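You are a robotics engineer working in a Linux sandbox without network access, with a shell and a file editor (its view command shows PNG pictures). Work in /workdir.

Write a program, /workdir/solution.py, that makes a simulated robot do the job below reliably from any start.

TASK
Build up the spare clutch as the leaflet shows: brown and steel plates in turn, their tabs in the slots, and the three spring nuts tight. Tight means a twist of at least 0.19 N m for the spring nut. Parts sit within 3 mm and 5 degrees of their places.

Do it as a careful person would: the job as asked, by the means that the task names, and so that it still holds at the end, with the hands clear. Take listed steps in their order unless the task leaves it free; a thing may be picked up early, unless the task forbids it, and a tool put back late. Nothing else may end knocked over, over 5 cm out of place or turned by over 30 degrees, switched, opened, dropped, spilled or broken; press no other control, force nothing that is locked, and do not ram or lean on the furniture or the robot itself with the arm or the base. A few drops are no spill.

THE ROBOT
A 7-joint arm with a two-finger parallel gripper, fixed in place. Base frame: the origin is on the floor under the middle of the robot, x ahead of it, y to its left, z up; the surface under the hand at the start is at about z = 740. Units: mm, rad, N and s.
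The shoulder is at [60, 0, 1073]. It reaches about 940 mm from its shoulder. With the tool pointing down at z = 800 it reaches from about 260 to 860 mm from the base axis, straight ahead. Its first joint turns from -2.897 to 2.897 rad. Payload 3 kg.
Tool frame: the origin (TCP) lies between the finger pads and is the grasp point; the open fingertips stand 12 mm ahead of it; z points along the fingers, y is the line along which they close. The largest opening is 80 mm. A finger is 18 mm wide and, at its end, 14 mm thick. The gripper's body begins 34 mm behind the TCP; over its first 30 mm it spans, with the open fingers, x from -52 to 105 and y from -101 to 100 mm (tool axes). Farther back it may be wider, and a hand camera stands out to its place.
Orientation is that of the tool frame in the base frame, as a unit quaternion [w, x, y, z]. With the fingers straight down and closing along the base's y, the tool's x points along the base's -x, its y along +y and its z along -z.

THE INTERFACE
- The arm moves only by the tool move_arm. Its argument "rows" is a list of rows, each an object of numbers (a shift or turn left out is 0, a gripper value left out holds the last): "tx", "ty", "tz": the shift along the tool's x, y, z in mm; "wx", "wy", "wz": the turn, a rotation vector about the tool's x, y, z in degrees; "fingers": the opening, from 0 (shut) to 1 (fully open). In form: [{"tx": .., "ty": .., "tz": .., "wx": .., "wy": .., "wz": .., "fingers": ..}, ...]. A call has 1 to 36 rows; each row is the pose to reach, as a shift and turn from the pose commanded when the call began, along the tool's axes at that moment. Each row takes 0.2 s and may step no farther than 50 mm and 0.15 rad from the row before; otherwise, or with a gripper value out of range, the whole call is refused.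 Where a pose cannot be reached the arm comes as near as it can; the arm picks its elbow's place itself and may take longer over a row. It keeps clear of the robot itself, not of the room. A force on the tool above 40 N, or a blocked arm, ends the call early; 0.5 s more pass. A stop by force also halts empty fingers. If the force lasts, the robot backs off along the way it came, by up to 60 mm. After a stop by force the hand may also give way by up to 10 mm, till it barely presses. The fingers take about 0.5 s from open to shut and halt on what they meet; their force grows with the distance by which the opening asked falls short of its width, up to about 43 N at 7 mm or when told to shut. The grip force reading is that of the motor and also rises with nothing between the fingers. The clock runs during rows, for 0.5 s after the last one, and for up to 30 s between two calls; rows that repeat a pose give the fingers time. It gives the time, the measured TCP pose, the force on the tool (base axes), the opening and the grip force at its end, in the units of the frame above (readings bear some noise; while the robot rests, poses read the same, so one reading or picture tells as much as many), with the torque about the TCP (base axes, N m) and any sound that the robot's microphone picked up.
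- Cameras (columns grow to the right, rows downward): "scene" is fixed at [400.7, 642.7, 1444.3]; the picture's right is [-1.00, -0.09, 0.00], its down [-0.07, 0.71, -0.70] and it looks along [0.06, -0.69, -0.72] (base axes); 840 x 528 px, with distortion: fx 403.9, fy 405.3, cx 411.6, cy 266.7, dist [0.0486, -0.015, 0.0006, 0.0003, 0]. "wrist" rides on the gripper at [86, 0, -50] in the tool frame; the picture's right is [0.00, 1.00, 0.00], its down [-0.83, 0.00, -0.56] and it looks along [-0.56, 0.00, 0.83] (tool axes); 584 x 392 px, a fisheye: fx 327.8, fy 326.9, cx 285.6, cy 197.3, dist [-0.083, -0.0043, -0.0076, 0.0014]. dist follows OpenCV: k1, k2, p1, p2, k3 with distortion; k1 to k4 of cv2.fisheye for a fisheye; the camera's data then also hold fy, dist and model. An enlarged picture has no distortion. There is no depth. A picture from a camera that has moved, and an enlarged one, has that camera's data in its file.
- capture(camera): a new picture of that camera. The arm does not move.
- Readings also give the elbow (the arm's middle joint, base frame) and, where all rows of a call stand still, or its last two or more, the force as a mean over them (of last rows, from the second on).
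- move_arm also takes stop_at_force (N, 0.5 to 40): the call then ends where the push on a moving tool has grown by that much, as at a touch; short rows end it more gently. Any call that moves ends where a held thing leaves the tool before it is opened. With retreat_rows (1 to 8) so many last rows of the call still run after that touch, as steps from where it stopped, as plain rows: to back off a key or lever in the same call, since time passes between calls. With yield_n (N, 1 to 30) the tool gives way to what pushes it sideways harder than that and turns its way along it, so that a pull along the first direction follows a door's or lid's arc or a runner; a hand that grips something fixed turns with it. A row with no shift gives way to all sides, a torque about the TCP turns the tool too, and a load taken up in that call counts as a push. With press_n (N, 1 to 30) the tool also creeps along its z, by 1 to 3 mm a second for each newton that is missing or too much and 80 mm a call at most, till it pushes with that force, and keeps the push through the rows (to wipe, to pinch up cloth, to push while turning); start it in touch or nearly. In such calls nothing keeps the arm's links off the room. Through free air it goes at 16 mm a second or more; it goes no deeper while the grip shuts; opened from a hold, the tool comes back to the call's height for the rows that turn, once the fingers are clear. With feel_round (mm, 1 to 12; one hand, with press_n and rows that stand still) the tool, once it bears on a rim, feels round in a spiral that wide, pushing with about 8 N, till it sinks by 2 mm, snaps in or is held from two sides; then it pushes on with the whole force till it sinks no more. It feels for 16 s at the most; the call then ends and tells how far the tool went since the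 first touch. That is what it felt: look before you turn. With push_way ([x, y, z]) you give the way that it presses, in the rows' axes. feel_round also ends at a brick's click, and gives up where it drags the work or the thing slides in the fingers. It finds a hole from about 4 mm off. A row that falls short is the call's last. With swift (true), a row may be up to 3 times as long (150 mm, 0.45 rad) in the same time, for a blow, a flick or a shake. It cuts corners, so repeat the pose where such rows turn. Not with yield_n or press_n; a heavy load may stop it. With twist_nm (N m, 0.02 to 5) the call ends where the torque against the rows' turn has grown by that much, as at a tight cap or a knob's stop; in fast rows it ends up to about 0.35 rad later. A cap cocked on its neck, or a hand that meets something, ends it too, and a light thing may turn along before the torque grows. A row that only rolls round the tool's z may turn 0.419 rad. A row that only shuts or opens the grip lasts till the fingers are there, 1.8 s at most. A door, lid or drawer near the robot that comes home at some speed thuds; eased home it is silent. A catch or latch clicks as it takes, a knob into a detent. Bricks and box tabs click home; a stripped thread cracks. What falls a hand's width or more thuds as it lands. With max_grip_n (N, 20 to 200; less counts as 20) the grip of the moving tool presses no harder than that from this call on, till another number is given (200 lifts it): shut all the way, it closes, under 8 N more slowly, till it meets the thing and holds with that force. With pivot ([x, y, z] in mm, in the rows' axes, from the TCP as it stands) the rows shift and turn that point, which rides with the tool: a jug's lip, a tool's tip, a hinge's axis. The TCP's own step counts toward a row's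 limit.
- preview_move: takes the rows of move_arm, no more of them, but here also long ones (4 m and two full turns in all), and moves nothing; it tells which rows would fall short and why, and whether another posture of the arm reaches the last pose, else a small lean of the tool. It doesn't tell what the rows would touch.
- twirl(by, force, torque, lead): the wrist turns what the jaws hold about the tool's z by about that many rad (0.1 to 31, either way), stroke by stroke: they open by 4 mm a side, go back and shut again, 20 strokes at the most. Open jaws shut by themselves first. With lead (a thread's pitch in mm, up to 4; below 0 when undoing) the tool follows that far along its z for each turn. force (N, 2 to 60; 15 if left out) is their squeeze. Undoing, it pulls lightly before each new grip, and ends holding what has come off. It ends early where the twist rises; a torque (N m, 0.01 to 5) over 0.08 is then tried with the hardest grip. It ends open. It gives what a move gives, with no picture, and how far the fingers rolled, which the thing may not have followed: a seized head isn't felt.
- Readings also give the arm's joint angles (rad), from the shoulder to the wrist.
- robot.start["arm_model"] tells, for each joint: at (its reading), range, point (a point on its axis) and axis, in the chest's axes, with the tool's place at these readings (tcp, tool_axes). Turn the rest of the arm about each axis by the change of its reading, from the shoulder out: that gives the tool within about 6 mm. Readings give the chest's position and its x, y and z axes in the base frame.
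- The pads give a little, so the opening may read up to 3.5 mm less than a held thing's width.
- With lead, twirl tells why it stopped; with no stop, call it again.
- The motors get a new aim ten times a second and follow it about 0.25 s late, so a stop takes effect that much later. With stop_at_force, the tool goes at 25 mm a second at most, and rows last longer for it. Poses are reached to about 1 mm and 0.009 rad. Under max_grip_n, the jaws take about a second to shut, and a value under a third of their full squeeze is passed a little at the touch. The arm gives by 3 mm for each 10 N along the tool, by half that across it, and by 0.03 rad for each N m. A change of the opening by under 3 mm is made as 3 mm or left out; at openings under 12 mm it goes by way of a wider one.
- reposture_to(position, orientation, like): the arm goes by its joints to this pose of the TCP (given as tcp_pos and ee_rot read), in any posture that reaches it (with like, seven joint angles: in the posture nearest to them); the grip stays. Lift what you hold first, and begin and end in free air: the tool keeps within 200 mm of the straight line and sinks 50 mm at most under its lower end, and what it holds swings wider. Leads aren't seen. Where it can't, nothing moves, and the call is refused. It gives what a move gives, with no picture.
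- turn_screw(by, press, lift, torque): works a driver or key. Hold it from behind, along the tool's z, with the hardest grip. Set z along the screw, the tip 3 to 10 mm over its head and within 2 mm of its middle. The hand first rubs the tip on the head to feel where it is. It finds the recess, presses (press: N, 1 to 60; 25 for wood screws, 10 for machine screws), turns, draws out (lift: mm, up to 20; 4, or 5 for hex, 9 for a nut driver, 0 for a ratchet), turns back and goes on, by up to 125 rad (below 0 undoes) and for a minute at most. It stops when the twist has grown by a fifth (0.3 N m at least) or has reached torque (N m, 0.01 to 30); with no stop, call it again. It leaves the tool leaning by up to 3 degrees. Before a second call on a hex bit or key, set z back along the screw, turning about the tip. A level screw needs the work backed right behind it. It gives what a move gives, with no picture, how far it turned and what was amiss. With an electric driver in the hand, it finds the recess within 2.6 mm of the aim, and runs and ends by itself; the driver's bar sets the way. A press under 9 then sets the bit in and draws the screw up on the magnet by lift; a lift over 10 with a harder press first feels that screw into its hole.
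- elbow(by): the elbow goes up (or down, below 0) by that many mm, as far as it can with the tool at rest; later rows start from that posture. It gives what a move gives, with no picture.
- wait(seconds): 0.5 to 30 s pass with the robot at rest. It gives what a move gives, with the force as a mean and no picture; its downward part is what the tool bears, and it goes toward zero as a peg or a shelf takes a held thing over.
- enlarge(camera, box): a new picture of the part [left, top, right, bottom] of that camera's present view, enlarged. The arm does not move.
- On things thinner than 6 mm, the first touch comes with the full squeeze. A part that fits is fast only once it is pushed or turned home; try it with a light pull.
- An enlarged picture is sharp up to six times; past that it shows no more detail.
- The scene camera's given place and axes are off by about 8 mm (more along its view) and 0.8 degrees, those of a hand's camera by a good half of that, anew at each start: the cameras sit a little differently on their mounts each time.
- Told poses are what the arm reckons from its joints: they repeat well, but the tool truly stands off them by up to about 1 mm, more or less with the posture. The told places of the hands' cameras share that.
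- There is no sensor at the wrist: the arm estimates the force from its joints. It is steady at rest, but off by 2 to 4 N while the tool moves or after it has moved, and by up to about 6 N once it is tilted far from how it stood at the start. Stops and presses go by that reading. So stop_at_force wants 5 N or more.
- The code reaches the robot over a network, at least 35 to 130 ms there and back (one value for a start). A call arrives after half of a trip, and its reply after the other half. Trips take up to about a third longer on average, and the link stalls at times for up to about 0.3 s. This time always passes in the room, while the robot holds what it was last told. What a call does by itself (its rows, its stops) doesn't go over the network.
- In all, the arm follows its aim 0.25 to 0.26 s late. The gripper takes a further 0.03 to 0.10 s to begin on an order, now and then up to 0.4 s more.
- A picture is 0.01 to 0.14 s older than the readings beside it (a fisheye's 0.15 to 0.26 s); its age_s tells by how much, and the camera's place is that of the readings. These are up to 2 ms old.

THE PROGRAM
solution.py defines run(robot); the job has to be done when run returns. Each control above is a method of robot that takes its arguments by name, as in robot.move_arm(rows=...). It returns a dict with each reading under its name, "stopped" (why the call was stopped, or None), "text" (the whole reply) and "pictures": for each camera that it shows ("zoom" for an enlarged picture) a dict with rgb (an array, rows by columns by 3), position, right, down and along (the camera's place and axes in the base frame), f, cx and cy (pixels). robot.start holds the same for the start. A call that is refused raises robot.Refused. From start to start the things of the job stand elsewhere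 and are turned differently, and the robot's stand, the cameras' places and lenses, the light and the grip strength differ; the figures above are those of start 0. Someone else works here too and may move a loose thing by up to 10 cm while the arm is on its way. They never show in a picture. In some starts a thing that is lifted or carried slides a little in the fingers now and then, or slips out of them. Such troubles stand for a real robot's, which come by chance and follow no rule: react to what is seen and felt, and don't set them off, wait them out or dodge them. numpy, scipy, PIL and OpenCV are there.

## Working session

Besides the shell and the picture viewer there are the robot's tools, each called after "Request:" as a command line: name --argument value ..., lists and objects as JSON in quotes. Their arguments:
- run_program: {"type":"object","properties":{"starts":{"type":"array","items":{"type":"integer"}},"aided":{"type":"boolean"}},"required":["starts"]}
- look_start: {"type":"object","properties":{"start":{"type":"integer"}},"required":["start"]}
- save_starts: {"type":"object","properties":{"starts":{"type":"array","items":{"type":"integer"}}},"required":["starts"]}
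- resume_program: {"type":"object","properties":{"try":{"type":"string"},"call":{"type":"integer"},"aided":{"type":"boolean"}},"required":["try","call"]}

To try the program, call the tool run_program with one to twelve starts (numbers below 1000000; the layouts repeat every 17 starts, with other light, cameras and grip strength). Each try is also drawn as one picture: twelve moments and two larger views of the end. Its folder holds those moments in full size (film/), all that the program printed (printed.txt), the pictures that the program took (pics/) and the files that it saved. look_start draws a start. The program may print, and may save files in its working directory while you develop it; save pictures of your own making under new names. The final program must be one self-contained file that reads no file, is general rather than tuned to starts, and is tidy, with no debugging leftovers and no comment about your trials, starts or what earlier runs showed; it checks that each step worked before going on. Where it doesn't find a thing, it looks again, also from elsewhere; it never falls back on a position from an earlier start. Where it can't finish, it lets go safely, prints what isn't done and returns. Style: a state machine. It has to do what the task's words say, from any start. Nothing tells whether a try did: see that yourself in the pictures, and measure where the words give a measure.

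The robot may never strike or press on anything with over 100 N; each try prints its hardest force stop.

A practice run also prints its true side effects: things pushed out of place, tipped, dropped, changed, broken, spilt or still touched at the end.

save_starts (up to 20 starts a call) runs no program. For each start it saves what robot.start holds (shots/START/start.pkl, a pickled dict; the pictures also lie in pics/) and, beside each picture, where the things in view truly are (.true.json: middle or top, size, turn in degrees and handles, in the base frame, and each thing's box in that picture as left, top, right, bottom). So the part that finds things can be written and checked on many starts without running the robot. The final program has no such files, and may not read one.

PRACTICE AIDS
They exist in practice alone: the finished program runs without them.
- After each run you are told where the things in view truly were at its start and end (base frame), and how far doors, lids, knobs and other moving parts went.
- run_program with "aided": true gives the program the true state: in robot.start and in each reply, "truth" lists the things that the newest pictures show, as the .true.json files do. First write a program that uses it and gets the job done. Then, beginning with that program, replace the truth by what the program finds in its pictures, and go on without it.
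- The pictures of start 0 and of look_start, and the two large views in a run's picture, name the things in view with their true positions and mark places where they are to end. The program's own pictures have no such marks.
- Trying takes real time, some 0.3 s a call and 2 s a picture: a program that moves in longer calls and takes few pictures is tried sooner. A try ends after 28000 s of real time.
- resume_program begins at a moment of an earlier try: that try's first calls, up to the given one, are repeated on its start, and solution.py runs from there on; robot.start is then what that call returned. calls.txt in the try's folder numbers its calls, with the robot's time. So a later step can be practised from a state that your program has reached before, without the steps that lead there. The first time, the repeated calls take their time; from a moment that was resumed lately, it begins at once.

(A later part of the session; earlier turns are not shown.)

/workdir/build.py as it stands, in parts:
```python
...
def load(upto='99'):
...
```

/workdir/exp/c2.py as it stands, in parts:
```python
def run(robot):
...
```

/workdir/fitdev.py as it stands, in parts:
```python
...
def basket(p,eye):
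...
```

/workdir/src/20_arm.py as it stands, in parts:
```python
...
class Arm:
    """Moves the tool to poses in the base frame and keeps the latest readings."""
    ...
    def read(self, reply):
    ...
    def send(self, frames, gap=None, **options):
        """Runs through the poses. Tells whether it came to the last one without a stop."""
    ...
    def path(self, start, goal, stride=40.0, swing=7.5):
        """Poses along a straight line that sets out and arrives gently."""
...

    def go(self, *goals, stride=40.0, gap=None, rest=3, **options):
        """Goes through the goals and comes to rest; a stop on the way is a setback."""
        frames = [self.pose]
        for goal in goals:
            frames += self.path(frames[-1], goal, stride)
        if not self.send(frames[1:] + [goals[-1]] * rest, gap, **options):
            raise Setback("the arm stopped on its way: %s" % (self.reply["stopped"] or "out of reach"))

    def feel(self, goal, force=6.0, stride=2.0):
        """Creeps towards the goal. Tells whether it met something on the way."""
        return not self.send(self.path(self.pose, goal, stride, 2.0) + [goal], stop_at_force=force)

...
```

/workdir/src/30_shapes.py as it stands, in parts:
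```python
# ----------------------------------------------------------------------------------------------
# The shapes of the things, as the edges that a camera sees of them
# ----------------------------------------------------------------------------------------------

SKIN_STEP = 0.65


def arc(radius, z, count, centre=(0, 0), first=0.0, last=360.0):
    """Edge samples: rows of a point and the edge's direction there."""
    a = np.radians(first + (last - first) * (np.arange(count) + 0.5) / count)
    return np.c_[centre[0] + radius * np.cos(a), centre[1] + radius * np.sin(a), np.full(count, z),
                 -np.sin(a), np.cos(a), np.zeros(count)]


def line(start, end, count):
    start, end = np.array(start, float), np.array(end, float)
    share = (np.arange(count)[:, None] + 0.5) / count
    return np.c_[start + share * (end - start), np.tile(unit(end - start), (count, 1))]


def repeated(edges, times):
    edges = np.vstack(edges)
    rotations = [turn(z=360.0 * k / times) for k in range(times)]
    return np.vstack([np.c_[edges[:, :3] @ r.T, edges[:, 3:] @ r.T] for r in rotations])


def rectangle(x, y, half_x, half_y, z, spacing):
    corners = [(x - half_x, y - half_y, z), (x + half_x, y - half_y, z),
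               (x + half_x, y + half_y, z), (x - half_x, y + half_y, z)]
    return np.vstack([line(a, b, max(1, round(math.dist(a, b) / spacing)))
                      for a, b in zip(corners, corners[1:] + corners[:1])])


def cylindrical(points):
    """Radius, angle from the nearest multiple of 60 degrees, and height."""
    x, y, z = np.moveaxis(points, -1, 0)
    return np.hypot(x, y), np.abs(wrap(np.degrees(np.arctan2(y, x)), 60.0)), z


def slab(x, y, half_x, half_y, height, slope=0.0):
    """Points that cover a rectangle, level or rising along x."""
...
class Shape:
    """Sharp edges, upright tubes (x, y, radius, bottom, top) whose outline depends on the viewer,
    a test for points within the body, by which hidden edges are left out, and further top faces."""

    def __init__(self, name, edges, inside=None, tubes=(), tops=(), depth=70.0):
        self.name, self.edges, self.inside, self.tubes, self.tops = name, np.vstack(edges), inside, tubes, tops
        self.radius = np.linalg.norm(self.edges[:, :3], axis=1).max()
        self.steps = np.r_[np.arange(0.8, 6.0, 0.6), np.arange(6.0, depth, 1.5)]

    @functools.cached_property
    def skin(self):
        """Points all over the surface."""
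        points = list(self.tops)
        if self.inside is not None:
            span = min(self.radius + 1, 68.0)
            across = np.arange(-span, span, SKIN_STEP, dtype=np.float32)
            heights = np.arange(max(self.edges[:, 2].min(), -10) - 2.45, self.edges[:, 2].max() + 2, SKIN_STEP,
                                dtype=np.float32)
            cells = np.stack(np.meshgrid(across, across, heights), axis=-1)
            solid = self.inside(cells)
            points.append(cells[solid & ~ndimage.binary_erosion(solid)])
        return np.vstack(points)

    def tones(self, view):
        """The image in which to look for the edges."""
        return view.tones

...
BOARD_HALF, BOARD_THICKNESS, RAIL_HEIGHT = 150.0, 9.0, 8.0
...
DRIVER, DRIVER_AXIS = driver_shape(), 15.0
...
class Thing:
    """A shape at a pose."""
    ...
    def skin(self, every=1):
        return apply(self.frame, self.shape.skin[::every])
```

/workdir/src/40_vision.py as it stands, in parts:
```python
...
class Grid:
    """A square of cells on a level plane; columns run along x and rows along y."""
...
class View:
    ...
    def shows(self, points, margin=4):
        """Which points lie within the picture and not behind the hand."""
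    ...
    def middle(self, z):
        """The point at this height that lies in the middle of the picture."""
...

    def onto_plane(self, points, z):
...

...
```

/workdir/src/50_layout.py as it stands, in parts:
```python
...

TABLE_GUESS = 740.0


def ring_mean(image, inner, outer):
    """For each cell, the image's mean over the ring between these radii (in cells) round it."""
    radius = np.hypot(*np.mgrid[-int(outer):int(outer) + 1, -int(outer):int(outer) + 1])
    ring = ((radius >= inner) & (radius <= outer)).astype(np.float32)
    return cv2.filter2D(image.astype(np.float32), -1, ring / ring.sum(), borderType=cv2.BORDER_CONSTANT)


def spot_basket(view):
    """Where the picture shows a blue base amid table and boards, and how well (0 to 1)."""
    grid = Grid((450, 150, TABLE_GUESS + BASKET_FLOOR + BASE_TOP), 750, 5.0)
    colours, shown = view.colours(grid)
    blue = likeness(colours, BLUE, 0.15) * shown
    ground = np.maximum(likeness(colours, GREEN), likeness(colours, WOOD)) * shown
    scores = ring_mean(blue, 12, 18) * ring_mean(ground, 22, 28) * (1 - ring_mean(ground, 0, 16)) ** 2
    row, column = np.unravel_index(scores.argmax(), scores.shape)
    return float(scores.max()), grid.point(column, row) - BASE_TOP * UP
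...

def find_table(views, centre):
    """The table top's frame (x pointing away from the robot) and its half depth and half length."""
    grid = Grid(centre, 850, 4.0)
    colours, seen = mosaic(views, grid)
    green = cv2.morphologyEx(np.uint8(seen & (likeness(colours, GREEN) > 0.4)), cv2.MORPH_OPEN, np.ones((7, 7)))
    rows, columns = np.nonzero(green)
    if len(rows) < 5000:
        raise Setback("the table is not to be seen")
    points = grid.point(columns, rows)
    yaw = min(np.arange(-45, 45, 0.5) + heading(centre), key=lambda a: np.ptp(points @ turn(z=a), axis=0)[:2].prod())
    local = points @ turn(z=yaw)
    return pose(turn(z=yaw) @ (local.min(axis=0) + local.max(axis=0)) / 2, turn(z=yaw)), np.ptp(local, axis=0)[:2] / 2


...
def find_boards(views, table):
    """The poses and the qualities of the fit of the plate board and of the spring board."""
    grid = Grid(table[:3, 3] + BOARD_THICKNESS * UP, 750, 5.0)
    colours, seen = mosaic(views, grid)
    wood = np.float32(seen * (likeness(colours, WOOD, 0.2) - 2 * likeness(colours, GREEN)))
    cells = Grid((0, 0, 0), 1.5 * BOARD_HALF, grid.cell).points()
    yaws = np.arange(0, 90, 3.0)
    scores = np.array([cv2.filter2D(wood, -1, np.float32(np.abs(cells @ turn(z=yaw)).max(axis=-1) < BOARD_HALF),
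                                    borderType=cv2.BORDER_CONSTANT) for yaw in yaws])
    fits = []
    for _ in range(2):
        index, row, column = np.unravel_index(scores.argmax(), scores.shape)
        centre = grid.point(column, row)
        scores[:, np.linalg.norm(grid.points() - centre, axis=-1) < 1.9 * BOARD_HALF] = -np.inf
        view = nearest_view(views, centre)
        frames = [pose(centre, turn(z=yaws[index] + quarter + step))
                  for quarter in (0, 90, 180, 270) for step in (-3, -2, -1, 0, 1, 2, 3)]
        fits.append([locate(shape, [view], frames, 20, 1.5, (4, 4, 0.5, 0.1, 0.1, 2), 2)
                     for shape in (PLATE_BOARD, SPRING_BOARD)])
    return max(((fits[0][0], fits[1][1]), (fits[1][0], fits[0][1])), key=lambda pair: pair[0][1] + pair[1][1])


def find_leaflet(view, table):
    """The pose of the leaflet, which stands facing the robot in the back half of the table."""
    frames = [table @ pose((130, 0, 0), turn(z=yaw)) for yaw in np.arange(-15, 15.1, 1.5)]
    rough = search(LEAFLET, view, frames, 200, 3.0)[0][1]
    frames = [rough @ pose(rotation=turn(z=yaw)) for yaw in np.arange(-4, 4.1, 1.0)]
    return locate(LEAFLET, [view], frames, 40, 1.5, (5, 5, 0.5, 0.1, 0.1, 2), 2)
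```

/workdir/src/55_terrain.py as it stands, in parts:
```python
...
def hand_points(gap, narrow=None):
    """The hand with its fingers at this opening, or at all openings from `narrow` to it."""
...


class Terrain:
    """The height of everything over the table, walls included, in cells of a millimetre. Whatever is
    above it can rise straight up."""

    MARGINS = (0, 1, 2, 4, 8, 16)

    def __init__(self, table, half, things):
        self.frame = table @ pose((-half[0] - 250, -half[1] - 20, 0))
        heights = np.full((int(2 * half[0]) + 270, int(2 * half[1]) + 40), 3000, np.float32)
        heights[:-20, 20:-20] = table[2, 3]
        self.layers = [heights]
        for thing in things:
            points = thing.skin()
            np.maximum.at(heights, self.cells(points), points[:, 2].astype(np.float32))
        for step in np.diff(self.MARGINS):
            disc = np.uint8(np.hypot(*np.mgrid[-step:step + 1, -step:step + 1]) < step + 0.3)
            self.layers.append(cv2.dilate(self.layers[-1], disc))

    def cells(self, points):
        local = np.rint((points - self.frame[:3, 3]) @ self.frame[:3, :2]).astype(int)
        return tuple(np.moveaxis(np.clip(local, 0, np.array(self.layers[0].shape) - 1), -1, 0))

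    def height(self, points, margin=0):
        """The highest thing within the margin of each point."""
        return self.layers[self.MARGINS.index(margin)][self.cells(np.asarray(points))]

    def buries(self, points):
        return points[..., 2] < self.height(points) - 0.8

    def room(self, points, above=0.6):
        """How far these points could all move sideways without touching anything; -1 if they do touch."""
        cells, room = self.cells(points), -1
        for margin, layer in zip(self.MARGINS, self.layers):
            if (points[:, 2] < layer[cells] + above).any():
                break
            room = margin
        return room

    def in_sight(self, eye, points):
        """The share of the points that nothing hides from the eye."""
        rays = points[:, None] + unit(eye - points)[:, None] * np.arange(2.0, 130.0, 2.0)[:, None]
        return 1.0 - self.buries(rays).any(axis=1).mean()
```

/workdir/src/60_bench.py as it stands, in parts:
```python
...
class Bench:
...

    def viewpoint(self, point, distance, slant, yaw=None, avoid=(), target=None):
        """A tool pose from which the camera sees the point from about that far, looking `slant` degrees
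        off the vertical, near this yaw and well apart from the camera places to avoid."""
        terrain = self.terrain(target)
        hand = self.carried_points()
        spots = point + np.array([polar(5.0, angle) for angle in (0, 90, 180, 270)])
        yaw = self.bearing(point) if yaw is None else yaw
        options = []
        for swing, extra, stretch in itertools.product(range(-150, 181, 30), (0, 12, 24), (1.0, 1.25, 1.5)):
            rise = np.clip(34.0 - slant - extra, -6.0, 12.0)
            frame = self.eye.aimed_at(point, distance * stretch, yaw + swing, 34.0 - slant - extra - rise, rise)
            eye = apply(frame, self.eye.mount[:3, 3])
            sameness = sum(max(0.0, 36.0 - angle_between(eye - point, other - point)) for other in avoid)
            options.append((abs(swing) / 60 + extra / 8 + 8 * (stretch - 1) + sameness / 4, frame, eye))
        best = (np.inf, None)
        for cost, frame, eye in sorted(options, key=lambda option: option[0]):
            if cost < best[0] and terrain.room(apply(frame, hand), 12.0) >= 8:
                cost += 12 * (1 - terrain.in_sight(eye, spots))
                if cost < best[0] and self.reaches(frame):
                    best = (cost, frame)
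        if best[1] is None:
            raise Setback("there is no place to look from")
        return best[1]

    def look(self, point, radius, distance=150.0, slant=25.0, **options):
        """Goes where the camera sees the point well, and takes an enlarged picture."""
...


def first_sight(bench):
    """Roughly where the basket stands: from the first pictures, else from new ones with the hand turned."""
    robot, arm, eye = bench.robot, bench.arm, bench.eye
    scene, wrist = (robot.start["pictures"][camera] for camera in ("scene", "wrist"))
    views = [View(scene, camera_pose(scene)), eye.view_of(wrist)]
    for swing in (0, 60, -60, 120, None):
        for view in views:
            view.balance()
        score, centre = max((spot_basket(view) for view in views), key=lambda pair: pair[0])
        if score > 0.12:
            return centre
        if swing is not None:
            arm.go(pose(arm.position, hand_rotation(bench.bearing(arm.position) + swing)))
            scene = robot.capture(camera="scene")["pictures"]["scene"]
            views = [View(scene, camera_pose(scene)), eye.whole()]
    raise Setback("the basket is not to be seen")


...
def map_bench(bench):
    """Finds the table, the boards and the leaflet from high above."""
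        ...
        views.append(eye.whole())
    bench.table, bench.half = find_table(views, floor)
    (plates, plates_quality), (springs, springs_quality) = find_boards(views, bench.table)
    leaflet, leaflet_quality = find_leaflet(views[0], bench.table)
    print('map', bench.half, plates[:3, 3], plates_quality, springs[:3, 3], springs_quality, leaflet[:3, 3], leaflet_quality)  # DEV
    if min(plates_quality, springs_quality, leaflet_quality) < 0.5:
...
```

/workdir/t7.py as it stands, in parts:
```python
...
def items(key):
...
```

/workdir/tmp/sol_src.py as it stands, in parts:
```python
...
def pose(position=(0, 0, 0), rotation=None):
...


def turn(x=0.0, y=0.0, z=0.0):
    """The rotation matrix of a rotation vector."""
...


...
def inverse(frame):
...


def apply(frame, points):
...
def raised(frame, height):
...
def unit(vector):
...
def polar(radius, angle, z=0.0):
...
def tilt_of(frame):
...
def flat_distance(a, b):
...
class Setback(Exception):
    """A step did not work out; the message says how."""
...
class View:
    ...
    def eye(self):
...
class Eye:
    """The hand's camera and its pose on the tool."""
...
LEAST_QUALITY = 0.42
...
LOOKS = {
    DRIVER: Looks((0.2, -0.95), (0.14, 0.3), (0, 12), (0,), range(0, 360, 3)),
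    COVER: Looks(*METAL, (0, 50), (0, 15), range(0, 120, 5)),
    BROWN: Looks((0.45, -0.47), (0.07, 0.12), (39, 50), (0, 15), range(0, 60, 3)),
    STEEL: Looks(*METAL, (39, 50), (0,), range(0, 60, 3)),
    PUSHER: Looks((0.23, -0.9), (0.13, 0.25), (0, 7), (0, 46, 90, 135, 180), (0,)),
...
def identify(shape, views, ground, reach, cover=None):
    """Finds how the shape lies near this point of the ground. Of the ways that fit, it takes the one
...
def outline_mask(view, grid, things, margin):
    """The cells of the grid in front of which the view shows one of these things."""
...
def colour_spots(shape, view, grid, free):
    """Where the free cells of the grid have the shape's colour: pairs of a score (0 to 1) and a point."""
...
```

```bash
cd /workdir && python3 - <<'EOF'
import re
s=open('src/55_terrain.py').read()
i=s.index('class Terrain:')
s=s[:i]+'''class Terrain:
    """The height of everything over the table, in cells of a millimetre, with walls at its back and
    sides. Whatever is above it can rise straight up."""

    MARGINS = (0, 1, 2, 4, 8, 16)
    WALL_HEIGHT = 3000.0

    def __init__(self, table, things):
        self.frame = table.frame @ pose((-table.half[0] - 60, -table.half[1], 0))
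        heights = np.full((int(2 * table.half[0]) + 60, int(2 * table.half[1])), table.height, np.float32)
        self.layers = [heights]
        for thing in things:
            points = thing.skin()
            np.maximum.at(heights, self.cells(points), points[:, 2].astype(np.float32))
        for step in np.diff(self.MARGINS):
            self.layers.append(cv2.dilate(self.layers[-1], disc(step)))
        for layer in self.layers:
            layer[-8:] = layer[:, :8] = layer[:, -8:] = self.WALL_HEIGHT

    def cells(self, points):
        local = np.rint((points - self.frame[:3, 3]) @ self.frame[:3, :2]).astype(int)
        return tuple(np.moveaxis(np.clip(local, 0, np.array(self.layers[0].shape) - 1), -1, 0))

    def height(self, points, margin=0):
        """The highest thing within the margin of each point."""
        return self.layers[self.MARGINS.index(margin)][self.cells(np.asarray(points))]

    def buries(self, points):
        return points[..., 2] < self.height(points) - 0.8

    def lift(self, points, margin=0):
        """How far the points have to rise to be above everything within the margin."""
        return float((self.height(points, margin) - points[:, 2]).max())

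    def room(self, points, above=0.6):
        """How far these points could all move sideways without touching anything; -1 if they do touch."""
        cells, room = self.cells(points), -1
        for margin, layer in zip(self.MARGINS, self.layers):
            if (points[:, 2] < layer[cells] + above).any():
                break
            room = margin
        return room

    def in_sight(self, eye, points):
        """The share of the points that nothing hides from the eye."""
        rays = points[:, None] + unit(eye - points)[:, None] * np.arange(2.0, 130.0, 2.0)[:, None]
        return 1.0 - self.buries(rays).any(axis=1).mean()

    def level_spots(self, radius, step=10):
        """Points round which the ground is level for this radius."""
        kernel = disc(math.ceil(radius / step))
        heights = self.layers[self.MARGINS.index(8)][::step, ::step]
        rows, columns = np.nonzero(cv2.dilate(heights, kernel) - cv2.erode(heights, kernel) < 1.5)
        points = apply(self.frame, np.c_[step * rows, step * columns, np.zeros(len(rows))])
        return np.c_[points[:, :2], self.height(points)]


@functools.lru_cache(maxsize=4)
def terrain_of(table, *things):
    return Terrain(table, things)


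'''
open('src/55_terrain.py','w').write(s)

s=open('src/50_layout.py').read()
s=s.replace('''TABLE_GUESS = 740.0

''','''TABLE_GUESS = 740.0


class Table:
    """The table top's frame (x pointing away from the robot) and its half depth and half length."""

    def __init__(self, frame, half):
        self.frame, self.half, self.height = frame, half, frame[2, 3]

    def inset(self, points):
        """How far within the table's edges these points lie."""
        return (self.half - np.abs(apply(inverse(self.frame), points)[..., :2])).min(axis=-1)


def disc(radius):
    return np.uint8(np.hypot(*np.mgrid[-radius:radius + 1, -radius:radius + 1]) < radius + 0.3)

''')
s=s.replace('''def find_table(views, centre):
    """The table top's frame (x pointing away from the robot) and its half depth and half length."""
''','''def find_table(views, centre):
    """The smallest rectangle round the green that is seen at the height of this point."""
''')
s=s.replace('''    return pose(turn(z=yaw) @ (local.min(axis=0) + local.max(axis=0)) / 2, turn(z=yaw)), np.ptp(local, axis=0)[:2] / 2''',
'''    middle = turn(z=yaw) @ (local.min(axis=0) + local.max(axis=0)) / 2
    return Table(pose(middle, turn(z=yaw)), np.ptp(local, axis=0)[:2] / 2)''')
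s=s.replace('grid = Grid(table[:3, 3] + BOARD_THICKNESS','grid = Grid(table.frame[:3, 3] + BOARD_THICKNESS')
s=s.replace('frames = [table @ pose((130','frames = [table.frame @ pose((130')
open('src/50_layout.py','w').write(s)

s=open('src/30_shapes.py').read()
s=s.replace('''        return apply(self.frame, self.shape.skin[::every])
''','''        return apply(self.frame, self.shape.skin[::every])


def within(things):
    """A test for points that lie within any of these things."""
    def test(points):
        inside = np.zeros(points.shape[:-1], bool)
        for thing in things:
            local = apply(inverse(thing.frame), points)
            near = ((local > thing.shape.bounds[0]) & (local < thing.shape.bounds[1])).all(axis=-1)
            inside[near] |= thing.shape.inside(local[near])
        return inside
    return test
''')
s=s.replace('''    def tones(self, view):
        """The image in which''','''    @functools.cached_property
    def bounds(self):
        return self.skin.min(axis=0) - SKIN_STEP, self.skin.max(axis=0) + SKIN_STEP

    def tones(self, view):
        """The image in which''')
open('src/30_shapes.py','w').write(s)
EOF
cat > src/57_find.py <<'EOF'
def find_loose(views, table, fixed, wanted, masked):
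    """Looks for as many things of each shape as are wanted, the large ones first. `fixed` are the
    things known to stand on the table; in front of the `masked` ones it does not look."""
    grids = [Grid(view.middle(table.height + 17), 200, 1.5) for view in views]
    free = [(table.inset(grid.points()) > 8) & ~outline_mask(view, grid, masked, 3.0) for view, grid in zip(views, grids)]
    found = []
    for shape in (shape for shape in LOOKS if wanted[shape] > 0):
        terrain = terrain_of(table, *fixed, *found)
        spots = [(score, point, index) for index, view in enumerate(views)
                 for score, point in colour_spots(shape, view, grids[index], free[index])
                 if terrain.height(point, 4) < table.height + 60]
        fits, tried = [], []
        for score, point, index in sorted(spots, key=lambda spot: -spot[0]):
            seen = [views[index].onto_plane(thing.position, point[2]) for _, thing in fits]
            if any(flat_distance(point, other) < 0.4 * shape.radius + 7 for other in seen + tried):
                continue
            if len(tried) > 3 or len(fits) >= wanted[shape] and score < 0.7 * fits[wanted[shape] - 1][0]:
                break
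            ground = np.r_[point[:2], terrain.height(point + polar(LOOKS[shape].radii[0], 45))]
            others = sorted((view for view in views if view is not views[index] and view.shows(point, 25)),
                            key=lambda view: flat_distance(view.eye, point))
            frame, quality = identify(shape, [views[index]] + others[:2], ground, 30 if shape is DRIVER else 12,
                                      terrain.buries)
            thing = Thing(shape, frame)
            if VERBOSE: print('   spot', shape.name, round(score, 2), point.round(), len(others), 'q', round(quality, 2), frame[:3, 3].round(1), round(tilt_of(frame)), round(terrain.lift(thing.skin(7), 1), 1))  # DEV
            if quality < LEAST_QUALITY or not -10 < terrain.lift(thing.skin(7), 1) < 25:
                tried.append(point)
            elif all(np.linalg.norm(thing.position - other.position) > 10 for _, other in fits):
                fits.append((score, thing))
        things = [thing for _, thing in fits[:wanted[shape]]]
        free = [cells & ~outline_mask(view, grid, things, 3.0) for cells, view, grid in zip(free, views, grids)]
        found += things
    return found


EOF
python3 - <<'EOF'
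s=open('/workdir/src/60_bench.py').read()
i=s.index('def first_sight'); setup=s[i:]
setup=setup.replace('bench.table, bench.half = find_table(views, floor)','bench.table = find_table(views, floor)').replace("print('map', bench.half,","print('map', bench.table.half,")
open('/workdir/src/65_setup.py','w').write(setup)
j=s.index('    def viewpoint'); rest=s[j:i]
head='''# ----------------------------------------------------------------------------------------------
# The bench: what is known of it, and moving and looking about on it
# ----------------------------------------------------------------------------------------------

CRUISE = 55.0           # the least height over the table of anything that moves from place to place


class Bench:
    def __init__(self, robot):
        self.robot = robot
        self.arm = Arm(robot)
        self.eye = Eye(robot, self.arm)
        self.reaches, self.bearing = self.arm.kinematics.reaches, self.arm.kinematics.bearing
        self.table = self.basket = self.leaflet = self.plate_board = self.spring_board = None
        self.loose = []         # the parts that lie about, and the nut driver
        self.fitted = []        # the parts in the basket, in the leaflet's order
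        self.held = None        # the part in the hand, with its pose in the tool's frame

    def things(self):
        return [self.basket, self.leaflet, self.plate_board, self.spring_board] + self.loose + self.fitted

    def terrain(self, *without):
        return terrain_of(self.table, *(thing for thing in self.things() if thing not in without))

    def put_basket(self, frame):
        """Notes the basket's new pose; what is fitted goes with it."""
        move = frame @ inverse(self.basket.frame)
        self.basket, *self.fitted = [Thing(thing.shape, move @ thing.frame) for thing in [self.basket] + self.fitted]

    def carried_points(self, gap=None):
        points = hand_points(self.arm.gap, gap)
        return points if self.held is None else np.vstack([points, self.held.skin(5)])

    def travel(self, goal, gap=None):
        """Rises clear, goes across low over whatever stands in the way, and comes down at the goal.
        Where the leaflet or a wall is in the way, it keeps to the table's front."""
        terrain, points, table = self.terrain(), self.carried_points(gap), self.table
        start, detour = self.arm.pose, []
        for frame in (start, goal):
            x, y, z = apply(inverse(table.frame), frame[:3, 3])
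            inner = (min(x, -110.0), np.clip(y, 260 - table.half[1], table.half[1] - 260), z)
            detour.append(pose(apply(table.frame, inner), frame[:3, :3]))
        for route in ([goal], detour + [goal]):
            frames = [start]
            for stop in route:
                frames += self.arm.path(frames[-1], stop, 30.0)
            clouds = (apply(frame, points) for frame in frames)
            lifts = [max(terrain.lift(cloud, 16) + 10, table.height + CRUISE - cloud[:, 2].min()) for cloud in clouds]
            if max(lifts) < 220:
                break
        else:
            raise Setback("there is no free way")
        heights = np.array([frame[2, 3] for frame in frames])
        apart = np.abs(np.subtract.outer(range(len(frames)), range(len(frames))))
        clear = (heights + lifts - 25.0 * np.maximum(apart - 1, 0)).max(axis=1)
        frames = [raised(frame, max(0.0, lift)) for frame, lift in zip(frames, clear - heights)]
        self.arm.run(self.arm.path(start, frames[0], 25.0) + frames[1:] + self.arm.path(frames[-1], goal, 25.0), gap)

'''
open('/workdir/src/60_bench.py','w').write(head+rest)
s=open('/workdir/src/20_arm.py').read()
old=s[s.index('    def go(self'):s.index('    def feel(')]
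new='''    def run(self, frames, gap=None):
        """Runs through the poses and comes to rest; a stop on the way is a setback."""
        if not self.send(frames + frames[-1:] * 3, gap):
            raise Setback("the arm stopped on its way: %s" % (self.reply["stopped"] or "out of reach"))

    def go(self, goal, gap=None, stride=40.0):
        self.run(self.path(self.pose, goal, stride), gap)

'''
s=s.replace(old,new)
open('/workdir/src/20_arm.py','w').write(s)
EOF
grep -n "mean force\|out of reach" -r runs/011_start0/printed.txt | head -3; python3 - <<'EOF'
import pickle,glob
st,L=pickle.load(open(glob.glob('/workdir/runs/011_start0/log.pkl')[0],'rb'))
print(len(L))
for i in (3,4,5,6,10,12,13):
    n,kw,r=L[i]; print(n,{k:v for k,v in kw.items() if k!='rows'},len(kw.get('rows',[])),list(r.keys())); 
print(L[12][2]['text']); print(L[13][2]['text'])
for n,kw,r in L:
    if r.get('stopped'): print(n,r['stopped']); 
EOF
```

```text
48:mean force: [0.01, -1.06, 2.08]
66:mean force: [0.28, -0.16, 1.26]
84:mean force: [2.05, -0.58, 0.67]
114
move_arm {} 9 ['stopped', 'text', 'time', 'tcp_pos', 'ee_rot', 'force', 'mean force', 'torque', 'finger_gap', 'grasp_force', 'joint angles', 'elbow', "joints allow a turn about the tool's z of", 'chest position', 'chest axes', 'truth', 'pictures']
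move_arm {} 10 ['stopped', 'text', 'time', 'tcp_pos', 'ee_rot', 'force', 'mean force', 'torque', 'finger_gap', 'grasp_force', 'joint angles', 'elbow', "joints allow a turn about the tool's z of", 'chest position', 'chest axes', 'truth', 'pictures']
move_arm {} 3 ['stopped', 'text', 'time', 'tcp_pos', 'ee_rot', 'force', 'mean force', 'torque', 'finger_gap', 'grasp_force', 'joint angles', 'elbow', "joints allow a turn about the tool's z of", 'chest position', 'chest axes', 'truth', 'pictures']
move_arm {} 7 ['stopped', 'text', 'time', 'tcp_pos', 'ee_rot', 'force', 'mean force', 'torque', 'finger_gap', 'grasp_force', 'joint angles', 'elbow', "joints allow a turn about the tool's z of", 'chest position', 'chest axes', 'truth', 'pictures']
move_arm {} 7 ['stopped', 'text', 'time', 'tcp_pos', 'ee_rot', 'force', 'mean force', 'torque', 'finger_gap', 'grasp_force', 'joint angles', 'elbow', "joints allow a turn about the tool's z of", 'chest position', 'chest axes', 'truth', 'pictures']
enlarge {'camera': 'wrist', 'box': [122, 125, 421, 391]} 0 ['stopped', 'text', '1.44 times; it has an f, cx and cy of its own', 'truth', 'pictures']
move_arm {'stop_at_force': 6.0} 23 ['stopped', 'text', 'time', 'tcp_pos', 'ee_rot', 'force', 'torque', 'finger_gap', 'grasp_force', 'joint angles', 'elbow', "joints allow a turn about the tool's z of", 'chest position', 'chest axes', 'stopped in row 23', 'truth', 'pictures']
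1.44 times; it has an f, cx and cy of its own
time: 25.2
tcp_pos: [569.0, -7.5, 815.7]
ee_rot: [-0.002, 0.257, 0.966, -0.003]
force: [0.3, -3.2, 0.5]
torque: [0.09, 0.03, 0.06]
finger_gap: 22.1
grasp_force: 42.8
joint angles: [0.414, 0.396, -0.389, 2.346, 0.33, 0.454, 0.274]
elbow: [249.1, 48.9, 1335.0]
joints allow a turn about the tool's z of: [2.269, -4.887]
chest position: [0.0, 0.1, 1073.0]
chest axes: [[1.0, 0.0, 0.0], [0.0, 1.0, 0.0], [0.0, 0.0, 1.0]]
stopped in row 23: the force on the tool changed by as much as was asked; the commanded pose now lies on the row's line, as far along as the tool got
move_arm stopped in row 23: the force on the tool changed by as much as was asked; the commanded pose now lies on the row's line, as far along as the tool got
move_arm stopped in row 14: the force on the tool changed by as much as was asked; the commanded pose now lies on the row's line, as far along as the tool got
move_arm stopped in row 13: the force on the tool changed by as much as was asked; the commanded pose now lies on the row's line, as far along as the tool got
twirl the twist at the wrist rose to the torque asked for
```

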